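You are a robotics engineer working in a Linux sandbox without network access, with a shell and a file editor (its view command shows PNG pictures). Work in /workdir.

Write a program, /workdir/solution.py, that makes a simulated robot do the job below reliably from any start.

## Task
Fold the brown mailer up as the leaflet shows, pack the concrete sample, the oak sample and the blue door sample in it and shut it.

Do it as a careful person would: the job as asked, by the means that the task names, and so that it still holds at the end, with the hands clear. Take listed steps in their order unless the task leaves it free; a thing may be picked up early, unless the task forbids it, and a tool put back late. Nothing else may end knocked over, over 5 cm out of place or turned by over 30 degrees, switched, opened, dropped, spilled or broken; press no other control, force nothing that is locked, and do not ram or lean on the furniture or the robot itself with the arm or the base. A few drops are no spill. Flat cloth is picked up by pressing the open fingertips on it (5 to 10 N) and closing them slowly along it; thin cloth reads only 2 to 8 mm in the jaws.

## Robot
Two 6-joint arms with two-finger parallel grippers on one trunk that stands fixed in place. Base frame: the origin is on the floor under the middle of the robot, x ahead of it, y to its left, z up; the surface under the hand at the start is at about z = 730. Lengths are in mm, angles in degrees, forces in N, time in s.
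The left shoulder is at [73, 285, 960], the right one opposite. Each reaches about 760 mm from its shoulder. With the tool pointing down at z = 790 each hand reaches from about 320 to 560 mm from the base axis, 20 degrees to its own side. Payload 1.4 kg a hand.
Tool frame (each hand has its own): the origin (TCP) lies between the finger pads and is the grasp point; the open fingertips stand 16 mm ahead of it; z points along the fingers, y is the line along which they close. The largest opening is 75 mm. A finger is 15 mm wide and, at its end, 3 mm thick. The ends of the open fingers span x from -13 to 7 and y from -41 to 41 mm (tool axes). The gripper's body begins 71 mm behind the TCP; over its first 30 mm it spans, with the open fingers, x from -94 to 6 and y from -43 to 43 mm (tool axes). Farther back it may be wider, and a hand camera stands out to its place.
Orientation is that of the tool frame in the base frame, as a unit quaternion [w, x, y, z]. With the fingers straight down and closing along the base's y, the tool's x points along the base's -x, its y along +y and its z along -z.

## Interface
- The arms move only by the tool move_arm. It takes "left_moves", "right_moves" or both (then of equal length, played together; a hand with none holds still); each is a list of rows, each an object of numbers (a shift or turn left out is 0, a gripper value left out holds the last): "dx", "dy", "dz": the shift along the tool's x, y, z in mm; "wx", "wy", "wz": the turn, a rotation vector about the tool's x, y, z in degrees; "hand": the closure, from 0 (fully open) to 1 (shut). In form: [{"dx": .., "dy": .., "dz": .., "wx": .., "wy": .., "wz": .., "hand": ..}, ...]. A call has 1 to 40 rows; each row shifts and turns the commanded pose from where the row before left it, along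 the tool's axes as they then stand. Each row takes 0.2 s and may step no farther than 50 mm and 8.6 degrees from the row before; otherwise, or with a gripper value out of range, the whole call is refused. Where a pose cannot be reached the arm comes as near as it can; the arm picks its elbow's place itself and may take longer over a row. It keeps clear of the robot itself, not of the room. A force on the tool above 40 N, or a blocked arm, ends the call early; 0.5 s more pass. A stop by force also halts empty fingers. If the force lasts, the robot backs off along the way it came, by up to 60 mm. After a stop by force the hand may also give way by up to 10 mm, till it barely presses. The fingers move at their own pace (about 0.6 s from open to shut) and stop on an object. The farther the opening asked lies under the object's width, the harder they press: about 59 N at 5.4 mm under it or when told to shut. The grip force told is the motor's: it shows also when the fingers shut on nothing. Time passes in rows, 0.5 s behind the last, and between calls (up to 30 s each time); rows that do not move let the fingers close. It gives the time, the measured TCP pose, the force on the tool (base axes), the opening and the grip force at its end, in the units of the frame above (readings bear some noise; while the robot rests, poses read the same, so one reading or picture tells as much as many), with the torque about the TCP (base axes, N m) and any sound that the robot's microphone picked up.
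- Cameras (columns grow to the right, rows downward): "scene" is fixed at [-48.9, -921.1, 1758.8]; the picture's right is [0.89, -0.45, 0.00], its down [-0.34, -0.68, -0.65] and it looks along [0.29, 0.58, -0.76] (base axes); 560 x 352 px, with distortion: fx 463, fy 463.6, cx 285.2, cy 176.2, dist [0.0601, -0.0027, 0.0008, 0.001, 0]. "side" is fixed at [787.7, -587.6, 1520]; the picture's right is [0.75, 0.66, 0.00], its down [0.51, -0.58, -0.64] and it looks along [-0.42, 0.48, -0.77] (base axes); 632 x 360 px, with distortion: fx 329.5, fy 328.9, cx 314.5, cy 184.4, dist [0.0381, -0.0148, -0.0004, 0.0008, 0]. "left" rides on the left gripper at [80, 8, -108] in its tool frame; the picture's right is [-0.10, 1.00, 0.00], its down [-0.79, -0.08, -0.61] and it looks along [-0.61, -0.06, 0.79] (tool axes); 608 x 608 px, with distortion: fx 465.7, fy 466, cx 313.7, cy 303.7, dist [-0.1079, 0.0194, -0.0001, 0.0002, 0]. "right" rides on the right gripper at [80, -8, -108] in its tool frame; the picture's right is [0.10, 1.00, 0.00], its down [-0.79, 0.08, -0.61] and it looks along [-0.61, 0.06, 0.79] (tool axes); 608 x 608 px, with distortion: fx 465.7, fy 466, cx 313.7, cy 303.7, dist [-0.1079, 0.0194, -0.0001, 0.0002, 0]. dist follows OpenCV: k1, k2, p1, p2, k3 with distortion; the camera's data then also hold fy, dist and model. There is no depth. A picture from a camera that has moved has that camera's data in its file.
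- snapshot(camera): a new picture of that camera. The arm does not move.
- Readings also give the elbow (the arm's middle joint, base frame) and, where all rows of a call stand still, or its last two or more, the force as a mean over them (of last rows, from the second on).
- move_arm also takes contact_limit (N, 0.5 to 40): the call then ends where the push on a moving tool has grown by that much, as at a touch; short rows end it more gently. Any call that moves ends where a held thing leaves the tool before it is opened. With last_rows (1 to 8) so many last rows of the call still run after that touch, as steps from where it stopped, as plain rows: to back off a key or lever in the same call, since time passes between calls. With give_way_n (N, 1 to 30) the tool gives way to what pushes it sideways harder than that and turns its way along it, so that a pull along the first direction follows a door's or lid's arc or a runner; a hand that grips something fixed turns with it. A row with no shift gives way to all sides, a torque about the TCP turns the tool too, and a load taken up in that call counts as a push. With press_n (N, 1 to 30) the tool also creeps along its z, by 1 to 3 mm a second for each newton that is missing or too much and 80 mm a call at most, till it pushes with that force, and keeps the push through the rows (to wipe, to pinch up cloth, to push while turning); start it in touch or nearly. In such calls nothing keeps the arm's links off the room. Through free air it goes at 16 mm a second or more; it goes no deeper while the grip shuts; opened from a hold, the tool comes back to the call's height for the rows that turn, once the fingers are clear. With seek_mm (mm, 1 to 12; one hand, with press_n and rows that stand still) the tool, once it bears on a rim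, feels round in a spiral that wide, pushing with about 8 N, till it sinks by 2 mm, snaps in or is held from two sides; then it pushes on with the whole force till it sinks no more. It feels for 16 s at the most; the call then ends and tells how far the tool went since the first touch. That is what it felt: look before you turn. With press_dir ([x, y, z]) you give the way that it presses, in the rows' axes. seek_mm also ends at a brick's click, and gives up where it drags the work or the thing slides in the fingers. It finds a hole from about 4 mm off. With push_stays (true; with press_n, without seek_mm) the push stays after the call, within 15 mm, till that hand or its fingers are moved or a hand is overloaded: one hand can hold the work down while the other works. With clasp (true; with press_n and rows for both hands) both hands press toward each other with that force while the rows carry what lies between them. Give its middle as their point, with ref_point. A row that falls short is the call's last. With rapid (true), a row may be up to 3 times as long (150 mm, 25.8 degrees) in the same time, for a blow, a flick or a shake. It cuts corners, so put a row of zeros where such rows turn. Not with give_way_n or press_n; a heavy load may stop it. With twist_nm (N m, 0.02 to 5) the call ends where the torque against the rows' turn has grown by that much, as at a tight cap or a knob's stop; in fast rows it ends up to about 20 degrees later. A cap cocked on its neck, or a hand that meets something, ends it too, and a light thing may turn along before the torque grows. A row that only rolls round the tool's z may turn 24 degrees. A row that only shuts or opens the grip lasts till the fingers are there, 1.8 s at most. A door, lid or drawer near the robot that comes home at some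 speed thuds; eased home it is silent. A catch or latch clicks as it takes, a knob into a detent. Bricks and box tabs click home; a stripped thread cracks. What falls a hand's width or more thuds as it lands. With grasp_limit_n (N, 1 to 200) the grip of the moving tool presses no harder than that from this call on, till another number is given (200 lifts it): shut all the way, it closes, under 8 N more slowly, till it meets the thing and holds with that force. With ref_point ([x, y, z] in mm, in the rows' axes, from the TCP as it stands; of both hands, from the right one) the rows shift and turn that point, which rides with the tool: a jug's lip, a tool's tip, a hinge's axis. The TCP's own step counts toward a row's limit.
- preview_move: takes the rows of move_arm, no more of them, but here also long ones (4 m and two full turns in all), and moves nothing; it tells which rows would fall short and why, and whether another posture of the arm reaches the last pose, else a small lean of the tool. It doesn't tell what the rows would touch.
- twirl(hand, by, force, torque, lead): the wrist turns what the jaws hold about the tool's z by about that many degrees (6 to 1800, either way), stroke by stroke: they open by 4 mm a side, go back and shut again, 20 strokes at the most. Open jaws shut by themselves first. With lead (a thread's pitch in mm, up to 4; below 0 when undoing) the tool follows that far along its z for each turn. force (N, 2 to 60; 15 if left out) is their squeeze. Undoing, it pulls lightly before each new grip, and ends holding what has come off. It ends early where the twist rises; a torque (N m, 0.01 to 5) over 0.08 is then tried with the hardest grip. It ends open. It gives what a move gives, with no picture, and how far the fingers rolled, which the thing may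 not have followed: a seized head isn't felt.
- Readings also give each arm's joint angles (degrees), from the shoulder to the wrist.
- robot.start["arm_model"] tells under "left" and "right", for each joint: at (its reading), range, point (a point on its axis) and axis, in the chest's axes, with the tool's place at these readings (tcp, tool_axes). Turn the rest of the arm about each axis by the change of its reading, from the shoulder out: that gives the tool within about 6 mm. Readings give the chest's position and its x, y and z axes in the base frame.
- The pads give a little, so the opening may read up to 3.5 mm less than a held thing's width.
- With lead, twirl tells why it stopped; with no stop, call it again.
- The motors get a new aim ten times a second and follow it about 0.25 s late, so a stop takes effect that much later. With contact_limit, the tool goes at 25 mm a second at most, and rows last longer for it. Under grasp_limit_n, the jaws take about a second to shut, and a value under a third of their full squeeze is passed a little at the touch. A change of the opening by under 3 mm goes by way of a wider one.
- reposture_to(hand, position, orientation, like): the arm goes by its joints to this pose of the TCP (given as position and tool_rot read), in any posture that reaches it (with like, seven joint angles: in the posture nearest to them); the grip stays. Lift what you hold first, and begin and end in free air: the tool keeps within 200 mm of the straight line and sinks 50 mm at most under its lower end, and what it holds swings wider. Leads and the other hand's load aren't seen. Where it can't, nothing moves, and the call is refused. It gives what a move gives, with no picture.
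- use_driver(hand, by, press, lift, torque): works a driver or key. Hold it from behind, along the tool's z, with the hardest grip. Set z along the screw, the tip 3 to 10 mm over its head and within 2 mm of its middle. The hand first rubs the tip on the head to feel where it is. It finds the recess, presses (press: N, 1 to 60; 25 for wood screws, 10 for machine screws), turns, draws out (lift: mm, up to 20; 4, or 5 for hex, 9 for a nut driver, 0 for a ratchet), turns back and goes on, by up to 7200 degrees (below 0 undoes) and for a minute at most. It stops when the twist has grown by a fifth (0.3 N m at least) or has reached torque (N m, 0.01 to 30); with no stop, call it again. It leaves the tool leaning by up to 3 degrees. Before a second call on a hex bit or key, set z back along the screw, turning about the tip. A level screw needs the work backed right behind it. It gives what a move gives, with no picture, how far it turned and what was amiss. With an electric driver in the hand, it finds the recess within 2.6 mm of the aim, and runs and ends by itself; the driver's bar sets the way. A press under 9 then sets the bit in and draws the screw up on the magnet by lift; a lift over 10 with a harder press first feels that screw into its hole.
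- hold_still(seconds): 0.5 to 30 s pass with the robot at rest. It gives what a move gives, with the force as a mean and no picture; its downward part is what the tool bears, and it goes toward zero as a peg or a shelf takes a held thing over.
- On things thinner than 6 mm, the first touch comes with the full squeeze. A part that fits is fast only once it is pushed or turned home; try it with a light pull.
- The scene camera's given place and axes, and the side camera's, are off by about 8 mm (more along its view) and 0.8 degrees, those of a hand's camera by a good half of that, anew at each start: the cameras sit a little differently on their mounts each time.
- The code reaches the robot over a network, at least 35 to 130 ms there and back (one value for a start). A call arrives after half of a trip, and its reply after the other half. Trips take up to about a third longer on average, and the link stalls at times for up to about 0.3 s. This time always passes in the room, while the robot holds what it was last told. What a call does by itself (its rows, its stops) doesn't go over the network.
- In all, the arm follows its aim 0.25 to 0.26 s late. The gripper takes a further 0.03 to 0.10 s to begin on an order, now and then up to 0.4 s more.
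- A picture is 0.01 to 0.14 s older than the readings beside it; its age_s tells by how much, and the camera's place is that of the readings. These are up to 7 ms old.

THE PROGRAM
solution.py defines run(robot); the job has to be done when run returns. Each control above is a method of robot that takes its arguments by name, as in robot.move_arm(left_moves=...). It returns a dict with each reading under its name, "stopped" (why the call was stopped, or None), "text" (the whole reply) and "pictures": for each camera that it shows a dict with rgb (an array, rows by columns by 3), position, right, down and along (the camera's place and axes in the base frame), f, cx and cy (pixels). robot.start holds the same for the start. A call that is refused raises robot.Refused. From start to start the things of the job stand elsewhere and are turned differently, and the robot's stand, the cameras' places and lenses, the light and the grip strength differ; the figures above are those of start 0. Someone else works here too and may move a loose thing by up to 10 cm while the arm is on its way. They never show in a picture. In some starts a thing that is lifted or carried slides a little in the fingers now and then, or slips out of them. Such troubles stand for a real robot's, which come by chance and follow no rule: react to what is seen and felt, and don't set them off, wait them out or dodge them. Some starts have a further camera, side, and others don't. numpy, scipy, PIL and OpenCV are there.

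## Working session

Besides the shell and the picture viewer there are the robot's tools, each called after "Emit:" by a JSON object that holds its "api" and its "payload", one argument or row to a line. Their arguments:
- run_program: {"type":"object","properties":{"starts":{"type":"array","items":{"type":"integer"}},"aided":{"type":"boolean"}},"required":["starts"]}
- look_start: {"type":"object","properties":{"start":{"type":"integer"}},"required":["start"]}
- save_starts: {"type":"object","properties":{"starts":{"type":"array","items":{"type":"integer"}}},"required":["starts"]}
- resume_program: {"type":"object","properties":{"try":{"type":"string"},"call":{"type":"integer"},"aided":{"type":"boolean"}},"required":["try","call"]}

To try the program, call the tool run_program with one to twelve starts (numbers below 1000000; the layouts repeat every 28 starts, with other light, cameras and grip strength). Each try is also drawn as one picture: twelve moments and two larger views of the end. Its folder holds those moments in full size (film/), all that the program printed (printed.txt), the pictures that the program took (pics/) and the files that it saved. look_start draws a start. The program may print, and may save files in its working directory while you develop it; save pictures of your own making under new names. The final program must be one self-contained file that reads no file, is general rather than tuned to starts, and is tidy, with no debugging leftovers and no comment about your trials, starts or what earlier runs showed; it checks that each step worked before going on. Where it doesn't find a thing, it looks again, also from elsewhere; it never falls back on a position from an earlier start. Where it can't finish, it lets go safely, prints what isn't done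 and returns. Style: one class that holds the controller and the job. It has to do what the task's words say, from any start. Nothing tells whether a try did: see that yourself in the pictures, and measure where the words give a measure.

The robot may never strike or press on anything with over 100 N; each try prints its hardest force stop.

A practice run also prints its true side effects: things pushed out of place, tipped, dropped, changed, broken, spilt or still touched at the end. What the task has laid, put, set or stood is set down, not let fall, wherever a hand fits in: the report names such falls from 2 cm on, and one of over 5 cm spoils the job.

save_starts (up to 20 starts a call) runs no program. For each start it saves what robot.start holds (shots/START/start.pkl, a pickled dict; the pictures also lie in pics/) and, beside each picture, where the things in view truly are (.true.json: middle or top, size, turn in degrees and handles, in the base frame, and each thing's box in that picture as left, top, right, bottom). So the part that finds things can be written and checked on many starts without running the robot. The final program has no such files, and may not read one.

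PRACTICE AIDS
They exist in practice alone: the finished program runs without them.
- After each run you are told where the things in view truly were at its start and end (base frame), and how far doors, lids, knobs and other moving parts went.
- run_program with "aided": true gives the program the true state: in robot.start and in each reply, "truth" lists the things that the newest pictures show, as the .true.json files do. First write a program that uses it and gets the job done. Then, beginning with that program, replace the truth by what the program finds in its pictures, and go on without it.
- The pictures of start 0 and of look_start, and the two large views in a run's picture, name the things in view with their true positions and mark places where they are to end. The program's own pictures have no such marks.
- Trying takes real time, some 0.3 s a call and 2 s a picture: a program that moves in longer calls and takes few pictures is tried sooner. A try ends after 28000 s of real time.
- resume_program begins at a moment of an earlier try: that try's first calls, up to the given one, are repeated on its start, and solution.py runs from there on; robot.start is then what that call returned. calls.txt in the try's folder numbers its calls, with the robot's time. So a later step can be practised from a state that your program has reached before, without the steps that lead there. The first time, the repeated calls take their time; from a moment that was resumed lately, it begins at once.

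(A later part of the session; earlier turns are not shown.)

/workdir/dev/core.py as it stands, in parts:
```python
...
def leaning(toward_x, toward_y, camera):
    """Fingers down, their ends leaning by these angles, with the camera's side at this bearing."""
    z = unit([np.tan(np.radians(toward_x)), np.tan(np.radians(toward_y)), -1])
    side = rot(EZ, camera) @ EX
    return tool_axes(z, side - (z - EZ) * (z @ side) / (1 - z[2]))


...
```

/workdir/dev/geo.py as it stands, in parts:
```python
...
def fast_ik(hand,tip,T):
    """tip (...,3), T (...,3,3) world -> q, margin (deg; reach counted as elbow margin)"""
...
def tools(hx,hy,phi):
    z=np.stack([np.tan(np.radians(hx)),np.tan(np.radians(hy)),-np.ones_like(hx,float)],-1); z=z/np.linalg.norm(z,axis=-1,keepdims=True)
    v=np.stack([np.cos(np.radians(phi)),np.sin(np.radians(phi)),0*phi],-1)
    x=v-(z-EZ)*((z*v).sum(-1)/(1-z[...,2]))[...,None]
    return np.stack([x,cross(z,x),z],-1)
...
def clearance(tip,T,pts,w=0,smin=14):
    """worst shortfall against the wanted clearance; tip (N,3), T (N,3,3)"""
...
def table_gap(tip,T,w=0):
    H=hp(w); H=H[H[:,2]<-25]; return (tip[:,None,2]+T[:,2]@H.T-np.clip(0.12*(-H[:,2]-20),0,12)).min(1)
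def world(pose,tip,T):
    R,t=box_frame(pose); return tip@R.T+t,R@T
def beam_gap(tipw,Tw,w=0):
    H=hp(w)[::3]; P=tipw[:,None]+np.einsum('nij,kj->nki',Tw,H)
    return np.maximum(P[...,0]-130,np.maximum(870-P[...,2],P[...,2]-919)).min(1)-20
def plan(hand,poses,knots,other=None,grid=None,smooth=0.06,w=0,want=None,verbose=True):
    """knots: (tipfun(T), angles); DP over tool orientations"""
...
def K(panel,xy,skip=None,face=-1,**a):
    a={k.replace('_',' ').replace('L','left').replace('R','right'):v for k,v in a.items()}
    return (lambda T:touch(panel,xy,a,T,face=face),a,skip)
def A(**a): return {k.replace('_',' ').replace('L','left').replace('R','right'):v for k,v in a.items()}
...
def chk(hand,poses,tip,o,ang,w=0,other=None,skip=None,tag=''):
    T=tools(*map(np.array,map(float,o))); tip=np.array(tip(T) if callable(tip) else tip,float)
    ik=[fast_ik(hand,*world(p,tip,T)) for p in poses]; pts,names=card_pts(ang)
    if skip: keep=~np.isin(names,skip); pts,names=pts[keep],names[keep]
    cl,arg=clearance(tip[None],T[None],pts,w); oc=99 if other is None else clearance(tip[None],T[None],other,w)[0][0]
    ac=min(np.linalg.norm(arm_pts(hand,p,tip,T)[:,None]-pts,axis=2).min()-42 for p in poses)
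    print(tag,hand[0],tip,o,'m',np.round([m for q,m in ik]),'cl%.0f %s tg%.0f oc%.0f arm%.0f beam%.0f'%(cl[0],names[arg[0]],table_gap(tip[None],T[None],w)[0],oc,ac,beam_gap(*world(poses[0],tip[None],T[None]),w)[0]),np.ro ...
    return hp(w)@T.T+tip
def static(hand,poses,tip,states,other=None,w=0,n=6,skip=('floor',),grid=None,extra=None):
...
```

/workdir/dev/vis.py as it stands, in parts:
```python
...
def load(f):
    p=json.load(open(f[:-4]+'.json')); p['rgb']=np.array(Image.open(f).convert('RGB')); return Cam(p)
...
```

```bash
cd /workdir/dev; cat devx.py x.py build.py geo.py
```

```text
import pickle, time, os
np.set_printoptions(suppress=True, linewidth=200, precision=1)
SHORT = {'front wall': 'front', 'back wall': 'back', 'lid': 'lid', 'tuck flap': 'tuck'}
for _s in ('left', 'right'):
    for _a, _b in (('front ear', 'front ear'), ('back ear', 'back ear'), ('outer wall', 'outer'), ('wall top', 'top'), ('inner wall', 'inner'), ('lid wing', 'wing')):
        SHORT[_s + ' ' + _a] = _s + ' ' + _b
DOWN = tool_axes([0, 0, -1], [-1, 0, 0])
ABBR = lambda k: k.replace('left ', 'L').replace('right ', 'R').replace('front ear', 'fe').replace('back ear', 'be').replace('outer', 'o').replace('inner', 'i').replace('wing', 'w').replace('top', 't')


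class Dev(Job):
    def tangles(s):
        return {SHORT[t['name'][13:]]: t['now'] for t in s.now.get('truth', []) if t['name'][13:] in SHORT}

    def thing(s, name):
        return next((t for t in s.now.get('truth', []) if t['name'].startswith(name)), None)

    def tbox(s):
        for t in s.now.get('truth', []):
            if t['name'] == 'brown mailer': return np.array([t['centre'][0], t['centre'][1], (t['yaw'] + 270) % 360 - 180]), t['centre'][2], t['tilt']

    def picture(s, camera):
        r = s.robot.snapshot(camera=camera)
        if 'truth' in r: s.now['truth'] = r['truth']
        return make_camera(r['pictures'][camera])

    def look(s):
        if s.tbox() is None or len(s.tangles()) < 10: s.picture('scene')
        s.box = s.tbox()[0]; s.folds = {**getattr(s, 'folds', {}), **s.tangles()}

    def tipb(s, h):
        tcp, tool = s.true_pose(h); R, t = box_frame(s.box); return R.T @ (tcp + tool @ TIP - t)

    def note(s, tag, h=None):
        o = [tag, 't%.0f' % s.now['time']]; f = lambda v: '(%.0f %.0f %.0f)' % tuple(v)
        R, t = box_frame(s.box)
        if h: o += [h[0] + f(s.tipb(h)), 'e' + f(s.tipb(h) - R.T @ (s.tip_pose(h)[0] - t)), 'F' + f(R.T @ s.now[h + '_contact_force'])]
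        a = {ABBR(k): round(v) for k, v in s.tangles().items() if abs(v) > 1.5}
        last = s.__dict__.get('_a', {}); s._a = a
        ch = a if h is None else {k: a.get(k, 0) for k in {**last, **a} if abs(a.get(k, 0) - last.get(k, 0)) > 0}
        tb = s.tbox()
        if tb is not None:
            dd = np.r_[R[:2, :2].T @ (tb[0] - s.box)[:2], wrap((tb[0] - s.box)[2])]
            if abs(dd).max() > 1.2 or tb[2] > 0: o += ['box' + f(dd), 'tilt%d' % tb[2]]
        print(*o, ' '.join('%s=%d' % kv for kv in ch.items()), s.now.get('stopped') or '', *[l for l in s.now['text'].split('\n') if 'sound' in l or 'heard' in l or 'click' in l])

    def snote(s, tag, h=None):
        if s.tbox() is None or s.__dict__.get('seeall'): s.picture('scene')
        s.note(tag, h)

    def preview(s, hand, poses):
        last, last_tool = s.command[hand]; rows = []
        for tip, tool, _ in poses:
            q, m = s.solve(hand, tip, tool); tcp, tool = forward(s.arms[hand], q)[:2]
            rows.append(dict(zip(("dx", "dy", "dz", "wx", "wy", "wz"), map(float, np.r_[last_tool.T @ (tcp - last), to_rotvec(last_tool.T @ tool)]))))
            last, last_tool = tcp, tool; print('  q', q, round(m, 1))
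        print(s.robot.preview_move(**{hand + '_moves': rows})['text'][:700])

    def wait(s, t):
        s.now.update(s.robot.hold_still(seconds=t))

    def devcal(s, n=7):
        s.box = s.tbox()[0]; s.poses = [s.box.copy()]; rng = np.random.default_rng(1)
        s.park()
        for h in HANDS: s.synchronise(h)
        for h, sg in (('right', -1), ('left', 1)):
            K = s.arms[h]; k = 0
            while k < n:
                p = np.array([rng.uniform(250, 520), rng.uniform(-380, 80) if h == 'right' else rng.uniform(-200, 150), rng.uniform(785, 900)])
                az = np.degrees(np.arctan2(p[1] - sg * 300, p[0] - 60))
                R = rot(EZ, az) @ rot(EY, -rng.uniform(-10, 45)) @ rot(EX, rng.uniform(-30, 30)) @ rot(EZ, -85 + 170 * k / (n - 1)) @ DOWN
                q, e1 = inverse(K, p, R, s.aim[h], forward)
                if e1 > .5 or (q < K['range'][:, 0] + 8).any() or (q > K['range'][:, 1] - 8).any() or q[2] < 20: continue
                cam = p + R @ [80, 0, -108]; v = R @ unit([-.3, 0, .95]); hit = cam + v * (733 - cam[2]) / v[2]
                if v[2] > -.5 or np.linalg.norm(hit[:2] - s.box[:2] - 60 * rot(EZ, s.box[2])[:2, 0]) > 190 or cam[2] < 900 or cam[0] < 210: continue
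                path = s.joint_path(h, q)
                if min(forward(K, w)[0][2] for w in path) < 775: continue
                s.play({h: path + [q]}); k += 1
                if s.sight(h, (50, 40, 25, 14, 8, 5, 3, 3)):
                    s.calibrate()
                    if s.sights[-1]['miss'] > 12: s.sights.pop(); s.calibrate(); s.calibrate()
            s.park([h])
        print('cal', s.box, s.tbox(), [(x['match'], round(x['miss'], 1)) for x in s.sights]); print(s.arms['left']['error']); print(s.arms['right']['error'])

    def dump(s, name):
        d = {k: v for k, v in s.__dict__.items() if k not in ('robot', 'now')}; d['_t'] = s.now['time']
        pickle.dump(d, open(name + '.pkl', 'wb')); s.note('DUMP ' + name)


def resume(robot):
    import base64, zlib
    d = Dev.__new__(Dev); d.__dict__.update(pickle.loads(zlib.decompress(base64.b64decode(STATE)))); d.robot = robot; d.now = dict(robot.start)
    return d


def run(robot):
    d = resume(robot); d.table_edge = 220; d.look(); d.slide_blank(np.array([465, -115, -91.])); d.park(); d.wait(.5); d.dump('p1'); print(d.box)
    d.loosen_tuck(); d.raise_front(); d.picture('scene'); d.wait(.5); d.dump('front')
    d.raise_back(); d.park(); d.picture('scene'); d.wait(.5); d.dump('walls')
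import sys,base64,zlib,os,pickle,re
os.chdir('/workdir/dev')
src=''.join(open(f).read() for f in ['core.py','model.py','ctl.py','job.py','devx.py',sys.argv[1]])
if len(sys.argv)>2:
    import glob
    run=glob.glob('/workdir/runs/%s_*'%sys.argv[2])[0]; raw=open(run+'/'+sys.argv[3]+'.pkl','rb').read()
    src+='\nSTATE=%r\n'%base64.b64encode(zlib.compress(raw)).decode()
    t=pickle.loads(raw)['_t']; L=open(run+'/calls.txt').read().split('\n')
    print(run.split('/')[-1],t,[l[:60] for l in L if re.search(r'\b%s\b'%re.escape('%.1f'%t),l)])
compile(src,'s','exec'); open('/workdir/solution.py','w').write(src)
import os
exec(open('/workdir/dev/core.py').read()); exec(open('/workdir/dev/model.py').read())
from scipy.ndimage import distance_transform_edt
np.set_printoptions(suppress=True,linewidth=220,precision=1)
G0=np.array([-140.,-110,-290]); RES=2.0; GN=(135,111,180)
def hand_occ(w):
    x,y,z=np.meshgrid(*[G0[i]+RES*np.arange(GN[i]) for i in range(3)],indexing='ij'); s=-z; ay=abs(y)
    back=np.interp(s,[0,5,56,58,77],[-3,-12,-50,-90,-94]); th=np.interp(s,[0,28,66,77],[3,6.3,22,24])
    o=(s>=0)&(s<=77)&(x<=6.5)&(x>=back)&(ay>=w/2-0.5)&(ay<=w/2+th)
    o|=(s>=77)&(s<=112)&(x<=6.5)&(x>=-94)&(ay<=np.where(s<87,50,45))
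    o|=(s>=110)&(s<=290)&((x+44)**2+y**2<=np.where(s<200,30,42)**2)
    o|=(abs(s-132)<=7)&(x>-44)&(x<85)&(ay<=12)
    o|=((x-86)**2+(s-131)**2+np.maximum(ay-8,0)**2<=18**2)
    return o
_S={}
def hand_sdf(w):
    if w not in _S:
        f=f'/tmp/sdf{w}.npy'
        if not os.path.exists(f):
            o=hand_occ(w); np.save(f,((distance_transform_edt(~o)-distance_transform_edt(o)+np.where(o,.5,-.5))*RES).astype(np.float32))
        _S[w]=np.load(f)
    return _S[w]
def sdf(loc,w=0):
    S=hand_sdf(w); i=np.rint((loc-G0.astype(np.float32))/RES).astype(np.int32); j=np.clip(i,0,np.array(GN)-1)
    return S[j[...,0],j[...,1],j[...,2]]+np.abs(i-j).max(-1)*RES
def hand_pts(w=0,n=500):
    S=hand_sdf(w); i=np.argwhere((S<0)&(S>-1.5)); P=G0+RES*i
    keep=[np.argmax(P[:,2])]; d=np.linalg.norm(P-P[keep[0]],axis=1)
    for _ in range(n): keep.append(np.argmax(d)); d=np.minimum(d,np.linalg.norm(P-P[keep[-1]],axis=1))
    return P[keep]
HP={}
def hp(w):
    if w not in HP: HP[w]=hand_pts(w)
    return HP[w]
def fast_ik(hand,tip,T):
    """tip (...,3), T (...,3,3) world -> q, margin (deg; reach counted as elbow margin)"""
    z,x=T[...,2],T[...,0]; W=tip-(166.3+16)*z-44*x-np.array([60,300 if hand=='left' else -300,960.])
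    az=np.arctan2(W[...,1],W[...,0]); r=np.stack([np.cos(az),np.sin(az),0*az],-1); t=np.stack([-np.sin(az),np.cos(az),0*az],-1)
    yaw=np.arcsin(np.clip((z*t).sum(-1),-1,1)); psi=np.arctan2(-z[...,2],(z*r).sum(-1))
    x0=-np.sin(psi)[...,None]*r-np.cos(psi)[...,None]*EZ; roll=np.arctan2((cross(x0,x)*z).sum(-1),(x0*x).sum(-1))
    R=np.hypot(W[...,0],W[...,1])-20-74*np.cos(psi); H=W[...,2]+74*np.sin(psi); D=np.hypot(R,H); a,b=264.,252.24
    c=(a*a+b*b-D*D)/(2*a*b); inner=np.degrees(np.arccos(np.clip(c,-1,1))); q3=90+(103.76-inner)
    q2=np.degrees(np.arctan2(R,H)-np.arccos(np.clip((a*a+D*D-b*b)/(2*a*D),-1,1)))
    q=np.stack([np.degrees(az),q2,q3,np.degrees(psi)-q2-q3+90,90+np.degrees(yaw),np.degrees(roll)],-1)
    m=np.minimum(q-[-148,-88,2,-88,2,-118],[148,118,175,88,178,118]-q)
    m[...,2]=np.minimum(m[...,2],(a+b-D)*0.8)
    return q,m.min(-1)
def tools(hx,hy,phi):
    z=np.stack([np.tan(np.radians(hx)),np.tan(np.radians(hy)),-np.ones_like(hx,float)],-1); z=z/np.linalg.norm(z,axis=-1,keepdims=True)
    v=np.stack([np.cos(np.radians(phi)),np.sin(np.radians(phi)),0*phi],-1)
    x=v-(z-EZ)*((z*v).sum(-1)/(1-z[...,2]))[...,None]
    return np.stack([x,cross(z,x),z],-1)
def sample_panel(o,step=7):
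    P=[]
    for a,b in zip(o,np.roll(o,-1,0)): P+=list(a+(b-a)*np.linspace(0,1,int(np.linalg.norm(b-a)/4)+2)[:-1,None])
    lo,hi=o.min(0),o.max(0)
    for x in np.arange(lo[0]+step/2,hi[0],step):
        for y in np.arange(lo[1]+step/2,hi[1],step):
            if cv2.pointPolygonTest(o.astype(np.float32),(float(x),float(y)),True)>2: P.append([x,y])
    return np.c_[P,np.full(len(P),1.5)]
PP={k:sample_panel(p['outline'],9) for k,p in PANELS.items()}
def card_pts(ang):
    F=panel_frames(ang); return np.vstack([PP[k]@F[k][0].T+F[k][1] for k in PP]),np.concatenate([[k]*len(PP[k]) for k in PP])
TIPS=np.array([[x,y*sg,z] for x,y,z in ((6.5,2.5,0),(-3,2.5,0),(-12,3.5,-5)) for sg in (1,-1)])
def touch(panel,xy,ang,T,gap=0,face=-1):
    """tip centre so that the shut tip touches the panel's outer (face -1) side"""
    R,t=panel_frames(ang)[panel]; n=-face*R[:,2]; c=R@np.array([*xy,0 if face<0 else 3])+t
    o=np.einsum('...ij,kj->...ki',T,TIPS); return c-n*((o@n).max(-1)+gap)[...,None]
def clearance(tip,T,pts,w=0,smin=14):
    """worst shortfall against the wanted clearance; tip (N,3), T (N,3,3)"""
    out=np.empty(len(tip)); arg=np.empty(len(tip),int); near=np.linalg.norm(pts-tip.mean(0),axis=1)<300; idx=np.nonzero(near)[0]; P=pts[near].astype(np.float32)
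    if not len(P): return np.full(len(tip),99.),np.zeros(len(tip),int)
    for k in range(0,len(tip),300):
        loc=np.matmul(P[None]-tip[k:k+300,None].astype(np.float32),T[k:k+300].astype(np.float32))
        d=sdf(loc,w)-1.5; s=np.linalg.norm(loc,axis=-1); d=np.where(s<smin,50,d-np.clip(0.08*(s-25),-1,7))
        out[k:k+300]=d.min(1); arg[k:k+300]=idx[d.argmin(1)]
    return out,arg
def table_gap(tip,T,w=0):
    H=hp(w); H=H[H[:,2]<-25]; return (tip[:,None,2]+T[:,2]@H.T-np.clip(0.12*(-H[:,2]-20),0,12)).min(1)
def world(pose,tip,T):
    R,t=box_frame(pose); return tip@R.T+t,R@T
def beam_gap(tipw,Tw,w=0):
    H=hp(w)[::3]; P=tipw[:,None]+np.einsum('nij,kj->nki',Tw,H)
    return np.maximum(P[...,0]-130,np.maximum(870-P[...,2],P[...,2]-919)).min(1)-20
def plan(hand,poses,knots,other=None,grid=None,smooth=0.06,w=0,want=None,verbose=True):
    """knots: (tipfun(T), angles); DP over tool orientations"""
    hx,hy,ph=[a.ravel().astype(float) for a in np.meshgrid(*(grid or (np.arange(-50,51,10),np.arange(-50,51,10),np.arange(0,360,15))),indexing='ij')]
    T=tools(hx,hy,ph); C=[];info=[];I=[]
    for k,(f,ang,*rest) in enumerate(knots):
        tip=f(T)+np.zeros((len(T),3)); m=np.min([fast_ik(hand,*world(p,tip,T))[1] for p in poses],0); tg=table_gap(tip,T,w)
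        i=np.nonzero((m>3)&(tg>-3))[0]; i=i[beam_gap(*world(poses[0],tip[i],T[i]),w)>0] if len(i) else i
        if not len(i): print('knot',k,'no pose',m.max()); return
        pts,names=card_pts(ang)
        if rest and rest[0]: keep=~np.isin(names,rest[0]); pts,names=pts[keep],names[keep]
        cl,arg=clearance(tip[i],T[i],pts,w); oc=np.full(len(i),99.) if other is None else clearance(tip[i],T[i],other,w)[0]-20
        cost=np.maximum(3-cl,0)**2*.3+np.maximum(-cl,0)*4+np.maximum(-oc,0)*2+np.maximum(14-m[i],0)**2*.1+np.maximum(2-tg[i],0)**2+0.001*(hx[i]**2+hy[i]**2)
        b=np.argsort(cost)[:900]; I.append(i[b]); C.append(cost[b]); info.append((tip[i][b],m[i][b],cl[b],names[arg[b]],tg[i][b],oc[b],fast_ik(hand,*world(poses[0],tip[i][b],T[i][b]))[0]))
    acc=C[0]; back=[]
    for k in range(1,len(knots)):
        tr=T[I[k]].reshape(-1,9)@T[I[k-1]].reshape(-1,9).T; d=np.degrees(np.arccos(np.clip((tr-1)/2,-1,1)))
        d=d+1000*(abs(info[k][6][:,5,None]-info[k-1][6][None,:,5])>120)
        tot=acc[None]+smooth*d+smooth*0.05*d*d; back.append(tot.argmin(1)); acc=tot.min(1)+C[k]
    j=[acc.argmin()]
    for b in back[::-1]: j.append(b[j[-1]])
    j=j[::-1]
    if verbose:
        for k,a in enumerate(j):
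            n=I[k][a]; t,m,cl,nm,tg,oc,q=[v[a] for v in info[k]]; print(k,t,(int(hx[n]),int(hy[n]),int(ph[n])),'m%.0f cl%.0f %s tg%.0f oc%.0f'%(m,cl,nm,tg,oc),np.round(q))
    print('cost %.1f'%acc.min()); return [(hx[I[k][a]],hy[I[k][a]],ph[I[k][a]]) for k,a in enumerate(j)]
def holder(tip,o,w=0):
    return hp(w)@tools(*map(np.array,o)).T+tip
def K(panel,xy,skip=None,face=-1,**a):
    a={k.replace('_',' ').replace('L','left').replace('R','right'):v for k,v in a.items()}
    return (lambda T:touch(panel,xy,a,T,face=face),a,skip)
def A(**a): return {k.replace('_',' ').replace('L','left').replace('R','right'):v for k,v in a.items()}
def arm_pts(hand,pose,tip,T):
    """forearm surface points in the box frame"""
    tw,Tw=world(pose,tip,T); q=np.radians(fast_ik(hand,tw,Tw)[0]); base=np.array([60,300 if hand=='left' else -300,960.]); r=np.array([np.cos(q[0]),np.sin(q[0]),0])
    el=base+20*r+264*(np.sin(q[1])*r+np.cos(q[1])*EZ); W=tw-182.3*Tw[:,2]-44*Tw[:,0]; psi=q[3]+q[1]+q[2]-np.pi/2
    w4=W-74*(np.cos(psi)*r-np.sin(psi)*EZ); R,t=box_frame(pose)
    C=np.vstack([el+(w4-el)*np.linspace(0,1,10)[:,None],w4+(W-w4)*np.linspace(0,1,4)[:,None]]); return (C-t)@R
def chk(hand,poses,tip,o,ang,w=0,other=None,skip=None,tag=''):
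    T=tools(*map(np.array,map(float,o))); tip=np.array(tip(T) if callable(tip) else tip,float)
    ik=[fast_ik(hand,*world(p,tip,T)) for p in poses]; pts,names=card_pts(ang)
    if skip: keep=~np.isin(names,skip); pts,names=pts[keep],names[keep]
    cl,arg=clearance(tip[None],T[None],pts,w); oc=99 if other is None else clearance(tip[None],T[None],other,w)[0][0]
    ac=min(np.linalg.norm(arm_pts(hand,p,tip,T)[:,None]-pts,axis=2).min()-42 for p in poses)
    print(tag,hand[0],tip,o,'m',np.round([m for q,m in ik]),'cl%.0f %s tg%.0f oc%.0f arm%.0f beam%.0f'%(cl[0],names[arg[0]],table_gap(tip[None],T[None],w)[0],oc,ac,beam_gap(*world(poses[0],tip[None],T[None]),w)[0]),np.round(ik[0][0]))
    return hp(w)@T.T+tip
def static(hand,poses,tip,states,other=None,w=0,n=6,skip=('floor',),grid=None,extra=None):
    hx,hy,ph=[a.ravel().astype(float) for a in np.meshgrid(*(grid or (np.arange(-50,51,10),np.arange(-50,51,10),np.arange(0,360,15))),indexing='ij')]
    T=tools(hx,hy,ph); tp=(tip(T) if callable(tip) else np.array(tip,float))+np.zeros((len(T),3)); m=np.min([fast_ik(hand,*world(p,tp,T))[1] for p in poses],0); tg=table_gap(tp,T,w)
    i=np.nonzero((m>3)&(tg>-3))[0]; i=i[np.min([beam_gap(*world(p,tp[i],T[i]),w) for p in poses],0)>0] if len(i) else i
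    if not len(i): print('none',m.max()); return
    pts=np.vstack([p[~np.isin(nm,skip)] for p,nm in map(card_pts,states)]); pts=np.unique(np.round(pts/3),axis=0)*3
    cl=clearance(tp[i],T[i],pts,w)[0]; oc=np.full(len(i),99.) if other is None else clearance(tp[i],T[i],other,w)[0]
    cost=np.maximum(8-cl,0)**2*.3+np.maximum(-cl,0)*4+np.maximum(30-oc,0)**2*.1+np.maximum(16-m[i],0)**2*.1+np.maximum(2-tg[i],0)**2+0.001*(hx[i]**2+hy[i]**2)
    for k in np.argsort(cost)[:n]: j=i[k]; print('  ',tp[j],(int(hx[j]),int(hy[j]),int(ph[j])),'m%.0f cl%.0f tg%.0f oc%.0f c%.1f'%(m[j],cl[k],tg[j],oc[k],cost[k]))
def peel_cloud(hand,P,hinge,outward,length,camera,ang,top=38,sideways=0,skip=None):
    out=[]; o=np.array([*outward,0.])
    for a in (0,top):
        rad=o*np.cos(np.radians(a))+EZ*np.sin(np.radians(a)); lean=(*(-10*o+sideways*cross(EZ,o))[:2],camera); T=leaning(*lean)
        tip=np.array([*hinge,2.])+length*rad-T@np.array([2,37.5*np.sign(T[:,1]@o),0])
        c=chk(hand,P,tip,tuple(np.round(lean)),ang,w=75,skip=skip); piv=tip-185*T[:,2]
        out+=[c,(c-piv)@rot(unit(cross(T[:,2],-o)),12).T+piv-10*rad]
    return np.vstack(out)
```

```bash
cd /workdir/dev; cat > c.py <<'E'
exec(open('geo.py').read())
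P=[(453,-119,-91),(415,-119,-91)]
st=[A(front=71,back=b,lid=17,tuck=24) for b in (20,40,60,80,100,120,140)]
for tip in ((-30,-212,3),(-30,-200,3),(-10,-225,3)):
    print(tip); static('left',P,tip,st,skip=('floor','right inner','right outer','right top'),n=5)
for o in ((10,0,180),(20,0,180),(20,0,165),(20,0,195)):
    for s in (st[3],st[5],st[6]): chk('left',P,(-30,-212,3),o,s,skip=('floor','right inner','right outer','right top'))
E
python c.py; python build.py x.py 029 front
```

```text
(-30, -212, 3)
   [ -30. -212.    3.] (50, -10, 120) m32 cl6 tg13 oc99 c4.1
   [ -30. -212.    3.] (50, -20, 105) m19 cl5 tg13 oc99 c6.1
   [ -30. -212.    3.] (0, 0, 165) m40 cl2 tg30 oc99 c10.2
   [ -30. -212.    3.] (0, 0, 180) m39 cl2 tg30 oc99 c10.2
   [ -30. -212.    3.] (-10, 0, 180) m20 cl0 tg28 oc99 c17.0
(-30, -200, 3)
   [ -30. -200.    3.] (-10, 0, 150) m23 cl2 tg28 oc99 c10.3
   [ -30. -200.    3.] (-10, 10, 195) m27 cl-2 tg27 oc99 c41.1
   [ -30. -200.    3.] (50, -10, 120) m33 cl-4 tg13 oc99 c65.3
   [ -30. -200.    3.] (20, 0, 165) m66 cl-5 tg27 oc99 c68.5
   [ -30. -200.    3.] (40, -20, 105) m14 cl-5 tg18 oc99 c71.1
(-10, -225, 3)
   [ -10. -225.    3.] (-10, -10, 165) m5 cl6 tg28 oc99 c14.2
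   [ -10. -225.    3.] (30, -20, 150) m58 cl-2 tg22 oc99 c42.2
   [ -10. -225.    3.] (50, -30, 105) m20 cl-3 tg5 oc99 c53.6
   [ -10. -225.    3.] (0, -10, 180) m27 cl-4 tg29 oc99 c53.8
   [ -10. -225.    3.] (10, -10, 180) m45 cl-4 tg27 oc99 c53.9
 l [ -30. -212.    3.] (10, 0, 180) m [55. 58.] cl17 right wing tg29 oc99 arm61 beam42 [-65.  48.  90.  33.  86.  25.]
 l [ -30. -212.    3.] (10, 0, 180) m [55. 58.] cl-1 right wing tg29 oc99 arm47 beam42 [-65.  48.  90.  33.  86.  25.]
 l [ -30. -212.    3.] (10, 0, 180) m [55. 58.] cl0 right wing tg29 oc99 arm92 beam42 [-65.  48.  90.  33.  86.  25.]
 l [ -30. -212.    3.] (20, 0, 180) m [71. 66.] cl20 right front ear tg26 oc99 arm88 beam42 [-63.  42. 104.  17.  81.  26.]
 l [ -30. -212.    3.] (20, 0, 180) m [71. 66.] cl-4 right wing tg26 oc99 arm44 beam42 [-63.  42. 104.  17.  81.  26.]
 l [ -30. -212.    3.] (20, 0, 180) m [71. 66.] cl-2 right wing tg26 oc99 arm81 beam42 [-63.  42. 104.  17.  81.  26.]
 l [ -30. -212.    3.] (20, 0, 165) m [69. 65.] cl31 right front ear tg27 oc99 arm95 beam30 [-65.  41. 106.  16.  81.  40.]
 l [ -30. -212.    3.] (20, 0, 165) m [69. 65.] cl7 right wing tg27 oc99 arm51 beam30 [-65.  41. 106.  16.  81.  40.]
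 l [ -30. -212.    3.] (20, 0, 165) m [69. 65.] cl1 right wing tg27 oc99 arm86 beam30 [-65.  41. 106.  16.  81.  40.]
 l [ -30. -212.    3.] (20, 0, 195) m [70. 67.] cl11 right front ear tg26 oc99 arm85 beam42 [-62.  43. 102.  18.  80.  13.]
 l [ -30. -212.    3.] (20, 0, 195) m [70. 67.] cl-14 right wing tg26 oc99 arm36 beam42 [-62.  43. 102.  18.  80.  13.]
 l [ -30. -212.    3.] (20, 0, 195) m [70. 67.] cl-4 right wing tg26 oc99 arm75 beam42 [-62.  43. 102.  18.  80.  13.]
029_start17 212.3 ['108 212.3 s hold_still']
```

```bash
cd /workdir/dev; cat > c.py <<'E'
exec(open('geo.py').read())
P=[(415,-119,-91),(453,-119,-91)]
st=[A(front=71,back=b,lid=17,tuck=24) for b in (100,110,120,130,140)]
pts=np.vstack([p[~np.isin(nm,('floor','right inner','right outer','right top'))] for p,nm in map(card_pts,st)])
res=[]
for tip in [(x,y,3.) for x in (-35,-20) for y in (-190,-200,-212,-225,-240)]:
    hx,hy,ph=[a.ravel().astype(float) for a in np.meshgrid(np.arange(-10,56,5),np.arange(-30,31,5),np.arange(90,330,7.5),indexing='ij')]
    T=tools(hx,hy,ph); tp=np.array(tip)+np.zeros((len(T),3)); m=np.min([fast_ik('left',*world(p,tp,T))[1] for p in P],0); tg=table_gap(tp,T)
    i=np.nonzero((m>10)&(tg>2))[0]; bg=beam_gap(*world(P[0],tp[i],T[i])); i=i[bg>0]; bg=bg[bg>0]
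    cl=clearance(tp[i],T[i],pts)[0]
    sc=np.minimum(cl*2,bg-10)
    for k in np.argsort(-sc)[:2]: print(tip,(hx[i[k]],hy[i[k]],ph[i[k]]),'m%.0f cl%.0f beam%.0f'%(m[i[k]],cl[k],bg[k]))
E
python c.py
```

```text
(-35, -190, 3.0) (np.float64(50.0), np.float64(-10.0), np.float64(105.0)) m18 cl-0 beam9
(-35, -190, 3.0) (np.float64(55.0), np.float64(-10.0), np.float64(97.5)) m12 cl0 beam8
(-35, -200, 3.0) (np.float64(45.0), np.float64(-15.0), np.float64(105.0)) m16 cl-1 beam9
(-35, -200, 3.0) (np.float64(50.0), np.float64(-15.0), np.float64(105.0)) m18 cl1 beam8
(-35, -212, 3.0) (np.float64(55.0), np.float64(-25.0), np.float64(105.0)) m19 cl1 beam10
(-35, -212, 3.0) (np.float64(-10.0), np.float64(-5.0), np.float64(150.0)) m21 cl-1 beam8
(-35, -225, 3.0) (np.float64(30.0), np.float64(-5.0), np.float64(180.0)) m54 cl2 beam11
(-35, -225, 3.0) (np.float64(35.0), np.float64(-5.0), np.float64(180.0)) m49 cl2 beam11
(-35, -240, 3.0) (np.float64(-5.0), np.float64(-15.0), np.float64(180.0)) m22 cl4 beam12
(-35, -240, 3.0) (np.float64(45.0), np.float64(-15.0), np.float64(180.0)) m42 cl3 beam11
(-20, -190, 3.0) (np.float64(50.0), np.float64(-5.0), np.float64(112.5)) m27 cl1 beam9
(-20, -190, 3.0) (np.float64(50.0), np.float64(-10.0), np.float64(105.0)) m19 cl-1 beam9
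(-20, -200, 3.0) (np.float64(50.0), np.float64(-15.0), np.float64(112.5)) m27 cl-1 beam10
(-20, -200, 3.0) (np.float64(50.0), np.float64(-15.0), np.float64(105.0)) m20 cl3 beam8
(-20, -212, 3.0) (np.float64(50.0), np.float64(-25.0), np.float64(105.0)) m19 cl0 beam10
(-20, -212, 3.0) (np.float64(55.0), np.float64(-25.0), np.float64(105.0)) m21 cl0 beam10
(-20, -225, 3.0) (np.float64(-10.0), np.float64(-10.0), np.float64(165.0)) m11 cl2 beam11
(-20, -225, 3.0) (np.float64(30.0), np.float64(-5.0), np.float64(180.0)) m58 cl2 beam10
(-20, -240, 3.0) (np.float64(-5.0), np.float64(-15.0), np.float64(180.0)) m17 cl3 beam11
(-20, -240, 3.0) (np.float64(45.0), np.float64(-15.0), np.float64(180.0)) m45 cl4 beam11
```

```bash
cd /workdir/dev; cat > c.py <<'E'
import json,glob
for S in range(28):
    T={}
    for f in glob.glob(f'/workdir/shots/{S}/pics/*.true.json'):
        d=json.load(open(f))
        for t in (d if isinstance(d,list) else d.get('things',d.get('truth'))):
            T[t['name']]=t
    if S==0:
        for k,t in T.items():
            if 'mailer' not in k: print({a:b for a,b in t.items() if a!='box'})
    print(S,[(k[:14],[round(v) for v in (t.get('centre') or t.get('top'))],t.get('yaw')) for k,t in T.items() if 'mailer' not in k and 'sample' not in k and (t.get('centre') or t.get('top'))])
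E
python c.py | cut -c1-330; cat lay.py
```

```text
{'name': 'concrete sample', 'centre': [238.0, 81.0, 738.0], 'size': [48.0, 75.0, 16.0], 'yaw': -58.0, 'tilt': 0, 'foot_top_z': [730.0, 746.0]}
{'name': 'oak sample', 'centre': [533.0, 192.0, 738.0], 'size': [48.0, 75.0, 16.0], 'yaw': 119.0, 'tilt': 0, 'foot_top_z': [730.0, 746.0]}
{'name': 'blue door sample', 'centre': [241.0, -21.0, 738.0], 'size': [48.0, 75.0, 16.0], 'yaw': -65.0, 'tilt': 0, 'foot_top_z': [730.0, 746.0]}
0 []
1 []
2 []
3 [('spout bush', [350, 425, 747], -90.0)]
4 []
5 []
6 [('soap nozzle', [411, 411, 742], 80.0), ('spout trim rin', [320, 425, 736], -90.0), ('spout bush', [250, 425, 747], -90.0), ('swivel spout', [459, 487, 842], 50.0)]
7 []
8 [('soap pump flan', [370, 425, 760], -90.0), ('soap pump', [440, 425, 778], -90.0), ('spout bush', [350, 325, 747], -90.0), ('spout trim rin', [420, 325, 736], -90.0), ('swivel spout', [559, 387, 842], 50.0), ('soap nozzle', [511, 311, 742], 80.0)]
9 [('spout trim rin', [370, 325, 736], -90.0), ('soap nozzle', [461, 311, 742], 80.0)]
10 []
11 [('soap pump flan', [370, 425, 760], -90.0), ('soap pump', [440, 425, 778], -90.0), ('spout bush', [350, 325, 747], -90.0), ('swivel spout', [559, 387, 842], 50.0)]
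12 []
13 [('soap nozzle', [461, 361, 742], 80.0), ('spout bush', [300, 375, 747], -90.0), ('spout trim rin', [370, 375, 736], -90.0), ('swivel spout', [509, 437, 842], 50.0)]
14 []
15 [('soap pump flan', [320, 525, 760], -90.0), ('soap pump', [390, 525, 778], -90.0), ('spout bush', [300, 425, 747], -90.0), ('swivel spout', [509, 487, 842], 50.0), ('spout trim rin', [370, 425, 736], -90.0), ('soap nozzle', [461, 411, 742], 80.0)]
16 [('soap nozzle', [411, 311, 742], 80.0), ('spout bush', [250, 325, 747], -90.0), ('spout trim rin', [320, 325, 736], -90.0)]
17 [('soap pump', [390, 425, 778], -90.0), ('swivel spout', [509, 387, 842], 50.0), ('soap pump flan', [320, 425, 760], -90.0), ('spout bush', [300, 325, 747], -90.0), ('spout trim rin', [370, 325, 736], -90.0), ('soap nozzle', [461, 311, 742], 80.0)]
18 [('soap pump flan', [320, 525, 760], -90.0), ('spout bush', [300, 425, 747], -90.0), ('soap pump', [390, 525, 778], -90.0), ('swivel spout', [509, 487, 842], 50.0)]
19 [('spout bush', [350, 425, 747], -90.0)]
20 [('soap pump flan', [491, 180, 760], -135.0), ('spout bush', [407, 124, 747], -135.0), ('soap pump', [541, 131, 778], -135.0)]
21 [('soap pump flan', [370, 525, 760], -90.0), ('soap pump', [440, 525, 778], -90.0), ('spout bush', [350, 425, 747], -90.0), ('swivel spout', [559, 487, 842], 50.0), ('spout trim rin', [420, 425, 736], -90.0)]
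22 [('soap nozzle', [361, 311, 742], 80.0)]
23 [('spout bush', [250, 275, 747], -90.0), ('spout trim rin', [320, 275, 736], -90.0), ('soap nozzle', [411, 261, 742], 80.0), ('swivel spout', [459, 337, 842], 50.0)]
24 []
25 []
26 [('spout bush', [350, 425, 747], -90.0), ('spout trim rin', [420, 425, 736], -90.0)]
27 [('swivel spout', [459, 437, 842], 50.0), ('soap nozzle', [411, 361, 742], 80.0), ('spout trim rin', [320, 375, 736], -90.0), ('spout bush', [250, 375, 747], -90.0)]
exec(open('core.py').read()); exec(open('model.py').read())
import pickle,json,sys
from PIL import Image,ImageDraw
def top(cam,x0,x1,y0,y1,res):
    xs=np.arange(x1,x0,-res); ys=np.arange(y1,y0,-res)
    P=np.stack([*np.meshgrid(xs,ys,indexing='ij'),np.full((len(xs),len(ys)),730.)],-1)
    px=project(cam,P).astype(np.float32)
    return cv2.remap(cam['rgb'],px[...,0],px[...,1],cv2.INTER_LINEAR)
ims=[]
x0,x1,y0,y1,res=100,900,-650,450,4.2
for s in map(int,sys.argv[1:]):
    st=pickle.load(open(f'../shots/{s}/start.pkl','rb'))
    im=Image.fromarray(top(make_camera(st['pictures']['scene']),x0,x1,y0,y1,res)); d=ImageDraw.Draw(im)
    f=lambda x,y:((y1-y)/res,(x1-x)/res)
    for x in range(200,901,200): d.line([f(x,y0),f(x,y1)],fill=(255,255,255) if x==400 else (120,120,120))
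    for y in range(-600,501,300): d.line([f(x0,y),f(x1,y)],fill=(255,255,255) if y==0 else (120,120,120))
    d.text((3,3),str(s),fill=(255,255,0)); ims.append(im)
w,h=ims[0].size; W=Image.new('RGB',(w*6,h*((len(ims)+5)//6)))
for i,m in enumerate(ims): W.paste(m,(i%6*w,i//6*h))
W.save('/tmp/m.png')
```

```bash
cd /workdir/dev; sed -i 's/100,900,-650,450,4.2/100,900,-650,450,2.8/; s/w\*6,h\*((len(ims)+5)\/\/6)/w*4,h*((len(ims)+3)\/\/4)/; s/i%6\*w,i\/\/6\*h/i%4*w,i\/\/4*h/' lay.py; python lay.py 0 1 4 5 6 24 25 27 20 26 10 12
```

```text
(no output)
```

View /tmp/m.png

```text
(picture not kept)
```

```bash
cd /workdir/dev; cat > c.py <<'E'
exec(open('geo.py').read())
st=[A(front=71,back=b,lid=17,tuck=24) for b in (100,110,120,130,140)]
pts=np.vstack([p[~np.isin(nm,('floor','right inner','right outer','right top'))] for p,nm in map(card_pts,st)])
for P in ([(395,-100,-105)],[(395,-100,-115)]):
  print(P)
  for tip in [(x,y,3.) for x in (-30,) for y in (-200,-215,-235)]:
    hx,hy,ph=[a.ravel().astype(float) for a in np.meshgrid(np.arange(-10,56,5),np.arange(-30,31,5),np.arange(90,330,7.5),indexing='ij')]
    T=tools(hx,hy,ph); tp=np.array(tip)+np.zeros((len(T),3)); m=np.min([fast_ik('left',*world(p,tp,T))[1] for p in P],0); tg=table_gap(tp,T)
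    i=np.nonzero((m>10)&(tg>2))[0]; bg=beam_gap(*world(P[0],tp[i],T[i])); i=i[bg>0]; bg=bg[bg>0]
    cl=clearance(tp[i],T[i],pts)[0]
    sc=np.minimum(cl*2,bg-10)
    for k in np.argsort(-sc)[:2]: print(tip,(int(hx[i[k]]),int(hy[i[k]]),int(ph[i[k]])),'m%.0f cl%.0f beam%.0f'%(m[i[k]],cl[k],bg[k]))
  rows=[(3,3,26),(22,14,25),(40,16,24),(60,17,24),(78,17,24),(94,17,24),(108,17,24),(120,18,24),(135,18,24),(143,18,24)]
  plan('right',P,[K('tuck',(298,-30),front=71,back=b,lid=l,tuck=t) for b,l,t in rows])
E
python c.py
```

```text
[(395, -100, -105)]
(-30, -200, 3.0) (50, 30, 292) m21 cl1 beam20
(-30, -200, 3.0) (55, 0, 127) m20 cl1 beam12
(-30, -215, 3.0) (50, 25, 292) m20 cl1 beam16
(-30, -215, 3.0) (45, 25, 292) m20 cl1 beam12
(-30, -235, 3.0) (55, 25, 255) m16 cl3 beam12
(-30, -235, 3.0) (50, 20, 255) m19 cl0 beam16
0 [294.6 -30.   34.7] (0, 0, 270) m45 cl2 tuck tg62 oc99 [-18.  21. 130.  29.  90.  -3.]
1 [252.1 -30.  134.9] (-30, 0, 255) m33 cl-0 tuck tg154 oc99 [-29.  14. 119.  55. 119.  -2.]
2 [197.3 -30.  189.9] (-20, 0, 255) m27 cl2 tuck tg213 oc99 [-13.   4. 114.  61. 110.  17.]
3 [121.7 -30.  225.4] (-10, 0, 255) m19 cl4 tuck tg251 oc99 [  7.   7. 101.  69.  99.  37.]
4 [ 49.  -30.  232.7] (-10, 0, 255) m18 cl6 tuck tg258 oc99 [18. 13. 91. 70. 98. 49.]
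5 [-14.9 -30.  219.7] (-10, 0, 255) m19 cl9 tuck tg245 oc99 [27. 22. 83. 69. 97. 57.]
6 [-65.8 -30.  194. ] (-10, 0, 255) m22 cl10 tuck tg219 oc99 [32. 31. 76. 66. 97. 62.]
7 [-105.1  -30.   160.2] (-10, 0, 255) m25 cl9 tuck tg186 oc99 [35. 38. 71. 63. 96. 66.]
8 [-140.5  -30.   111.5] (-10, 0, 255) m30 cl8 tuck tg137 oc99 [38. 47. 67. 58. 96. 68.]
9 [-153.9  -30.    82.8] (-10, 0, 255) m33 cl8 tuck tg108 oc99 [39. 52. 65. 55. 96. 69.]
cost 14.9
[(395, -100, -115)]
(-30, -200, 3.0) (55, 20, 135) m16 cl17 beam18
(-30, -200, 3.0) (55, 15, 135) m15 cl11 beam17
(-30, -215, 3.0) (45, 5, 180) m30 cl6 beam25
(-30, -215, 3.0) (50, 30, 292) m22 cl6 beam22
(-30, -235, 3.0) (50, 30, 285) m18 cl11 beam29
(-30, -235, 3.0) (50, 30, 270) m17 cl9 beam28
0 [294.1 -30.   35.5] (30, 0, 270) m43 cl4 tuck tg56 oc99 [  2.  25. 132.  37.  64.  31.]
1 [253.8 -30.  133.9] (30, 0, 270) m23 cl2 tuck tg154 oc99 [  9.  14. 119.  65.  66.  38.]
2 [197.3 -30.  189.9] (-20, 0, 255) m30 cl2 tuck tg213 oc99 [-12.  -7. 125.  58. 109.  29.]
3 [121.7 -30.  225.4] (-10, 0, 255) m21 cl4 tuck tg251 oc99 [  9.   0. 107.  67.  98.  50.]
4 [ 49.  -30.  232.7] (-10, 0, 255) m20 cl6 tuck tg258 oc99 [20. 10. 95. 68. 97. 60.]
5 [-14.9 -30.  219.7] (-10, 0, 255) m21 cl9 tuck tg245 oc99 [27. 21. 85. 67. 96. 67.]
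6 [-65.8 -30.  194. ] (-10, 0, 255) m23 cl10 tuck tg219 oc99 [31. 30. 76. 65. 96. 72.]
7 [-105.1  -30.   160.2] (-10, 0, 255) m26 cl9 tuck tg186 oc99 [34. 39. 70. 62. 95. 74.]
8 [-140.5  -30.   111.5] (-10, 0, 255) m30 cl8 tuck tg137 oc99 [36. 49. 64. 58. 95. 77.]
9 [-153.9  -30.    82.8] (-10, 0, 255) m32 cl8 tuck tg108 oc99 [37. 54. 62. 56. 95. 77.]
cost 15.9
```

```bash
cd /workdir/dev; cat > c.py <<'E'
exec(open('geo.py').read())
T=leaning(22,7,122)
for up in (0,30,60): chk('left',[(453,-119,-91)],np.array([-30,-190,5])-up*T[:,2],(22,7,122),A(front=71))
st=[A(front=71,back=b,lid=17,tuck=24) for b in (30,45,60,70,80,90,100,110,120,130,140)]
pts=np.vstack([p[~np.isin(nm,('floor','right inner','right outer','right top'))] for p,nm in map(card_pts,st)])
pts=pts[pts[:,1]<-90]
for P in ([(400,-100,-91)],[(400,-100,-80)],[(400,-100,-100)]):
  print(P)
  for tip in [(x,y,3.) for x in (-30,10,45) for y in (-170,-190,-210,-235)]:
    hx,hy,ph=[a.ravel().astype(float) for a in np.meshgrid(np.arange(-50,56,5),np.arange(-30,36,5),np.arange(60,330,7.5),indexing='ij')]
    T=tools(hx,hy,ph); tp=np.array(tip)+np.zeros((len(T),3)); m=np.min([fast_ik('left',*world(p,tp,T))[1] for p in P],0); tg=table_gap(tp,T)
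    i=np.nonzero((m>10)&(tg>2))[0]; bg=beam_gap(*world(P[0],tp[i],T[i])); i=i[bg>0]; bg=bg[bg>0]
    if not len(i): continue
    cl=clearance(tp[i],T[i],pts)[0]
    sc=np.minimum(cl*2,bg-10)
    for k in np.argsort(-sc)[:1]:
      if sc[k]>-8: print(tip,(int(hx[i[k]]),int(hy[i[k]]),int(ph[i[k]])),'m%.0f cl%.0f beam%.0f'%(m[i[k]],cl[k],bg[k]))
E
python c.py
```

```text
 l [ -30. -190.    5.] (22, 7, 122) m [36.] cl6 right outer tg28 oc99 arm112 beam11 [-67.  37. 117.   3.  87.  82.]
 l [ -41.2 -193.4   32.6] (22, 7, 122) m [36.] cl27 right inner tg56 oc99 arm137 beam3 [-66.  31. 119.   7.  87.  82.]
 l [ -52.3 -196.8   60.3] (22, 7, 122) m [36.] cl38 right front ear tg83 oc99 arm163 beam-0 [-66.  25. 121.  12.  87.  82.]
[(400, -100, -91)]
(-30, -190, 3.0) (55, -15, 97) m17 cl-2 beam4
(-30, -210, 3.0) (45, -25, 105) m22 cl-3 beam3
(-30, -235, 3.0) (-15, -10, 180) m17 cl4 beam4
(10, -210, 3.0) (-5, -5, 172) m26 cl-1 beam5
(10, -235, 3.0) (30, -15, 180) m63 cl-3 beam5
(45, -235, 3.0) (45, -10, 187) m53 cl-2 beam5
[(400, -100, -80)]
(-30, -210, 3.0) (-10, -5, 157) m17 cl-2 beam7
(-30, -235, 3.0) (-10, -15, 180) m14 cl-2 beam4
(10, -210, 3.0) (0, -5, 165) m20 cl-1 beam7
(10, -235, 3.0) (0, -15, 180) m16 cl-2 beam8
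(45, -210, 3.0) (10, -5, 172) m27 cl-1 beam13
(45, -235, 3.0) (30, -15, 172) m69 cl7 beam10
[(400, -100, -100)]
(-30, -170, 3.0) (50, 10, 112) m18 cl-2 beam8
(-30, -190, 3.0) (50, -5, 112) m17 cl-0 beam9
(-30, -210, 3.0) (55, -10, 120) m22 cl5 beam7
(-30, -235, 3.0) (45, -5, 187) m31 cl1 beam7
(10, -190, 3.0) (55, 0, 127) m29 cl-3 beam7
(10, -210, 3.0) (-5, -5, 180) m33 cl-2 beam5
(10, -235, 3.0) (45, -15, 180) m43 cl-1 beam4
(45, -235, 3.0) (45, -5, 195) m46 cl-4 beam5
```

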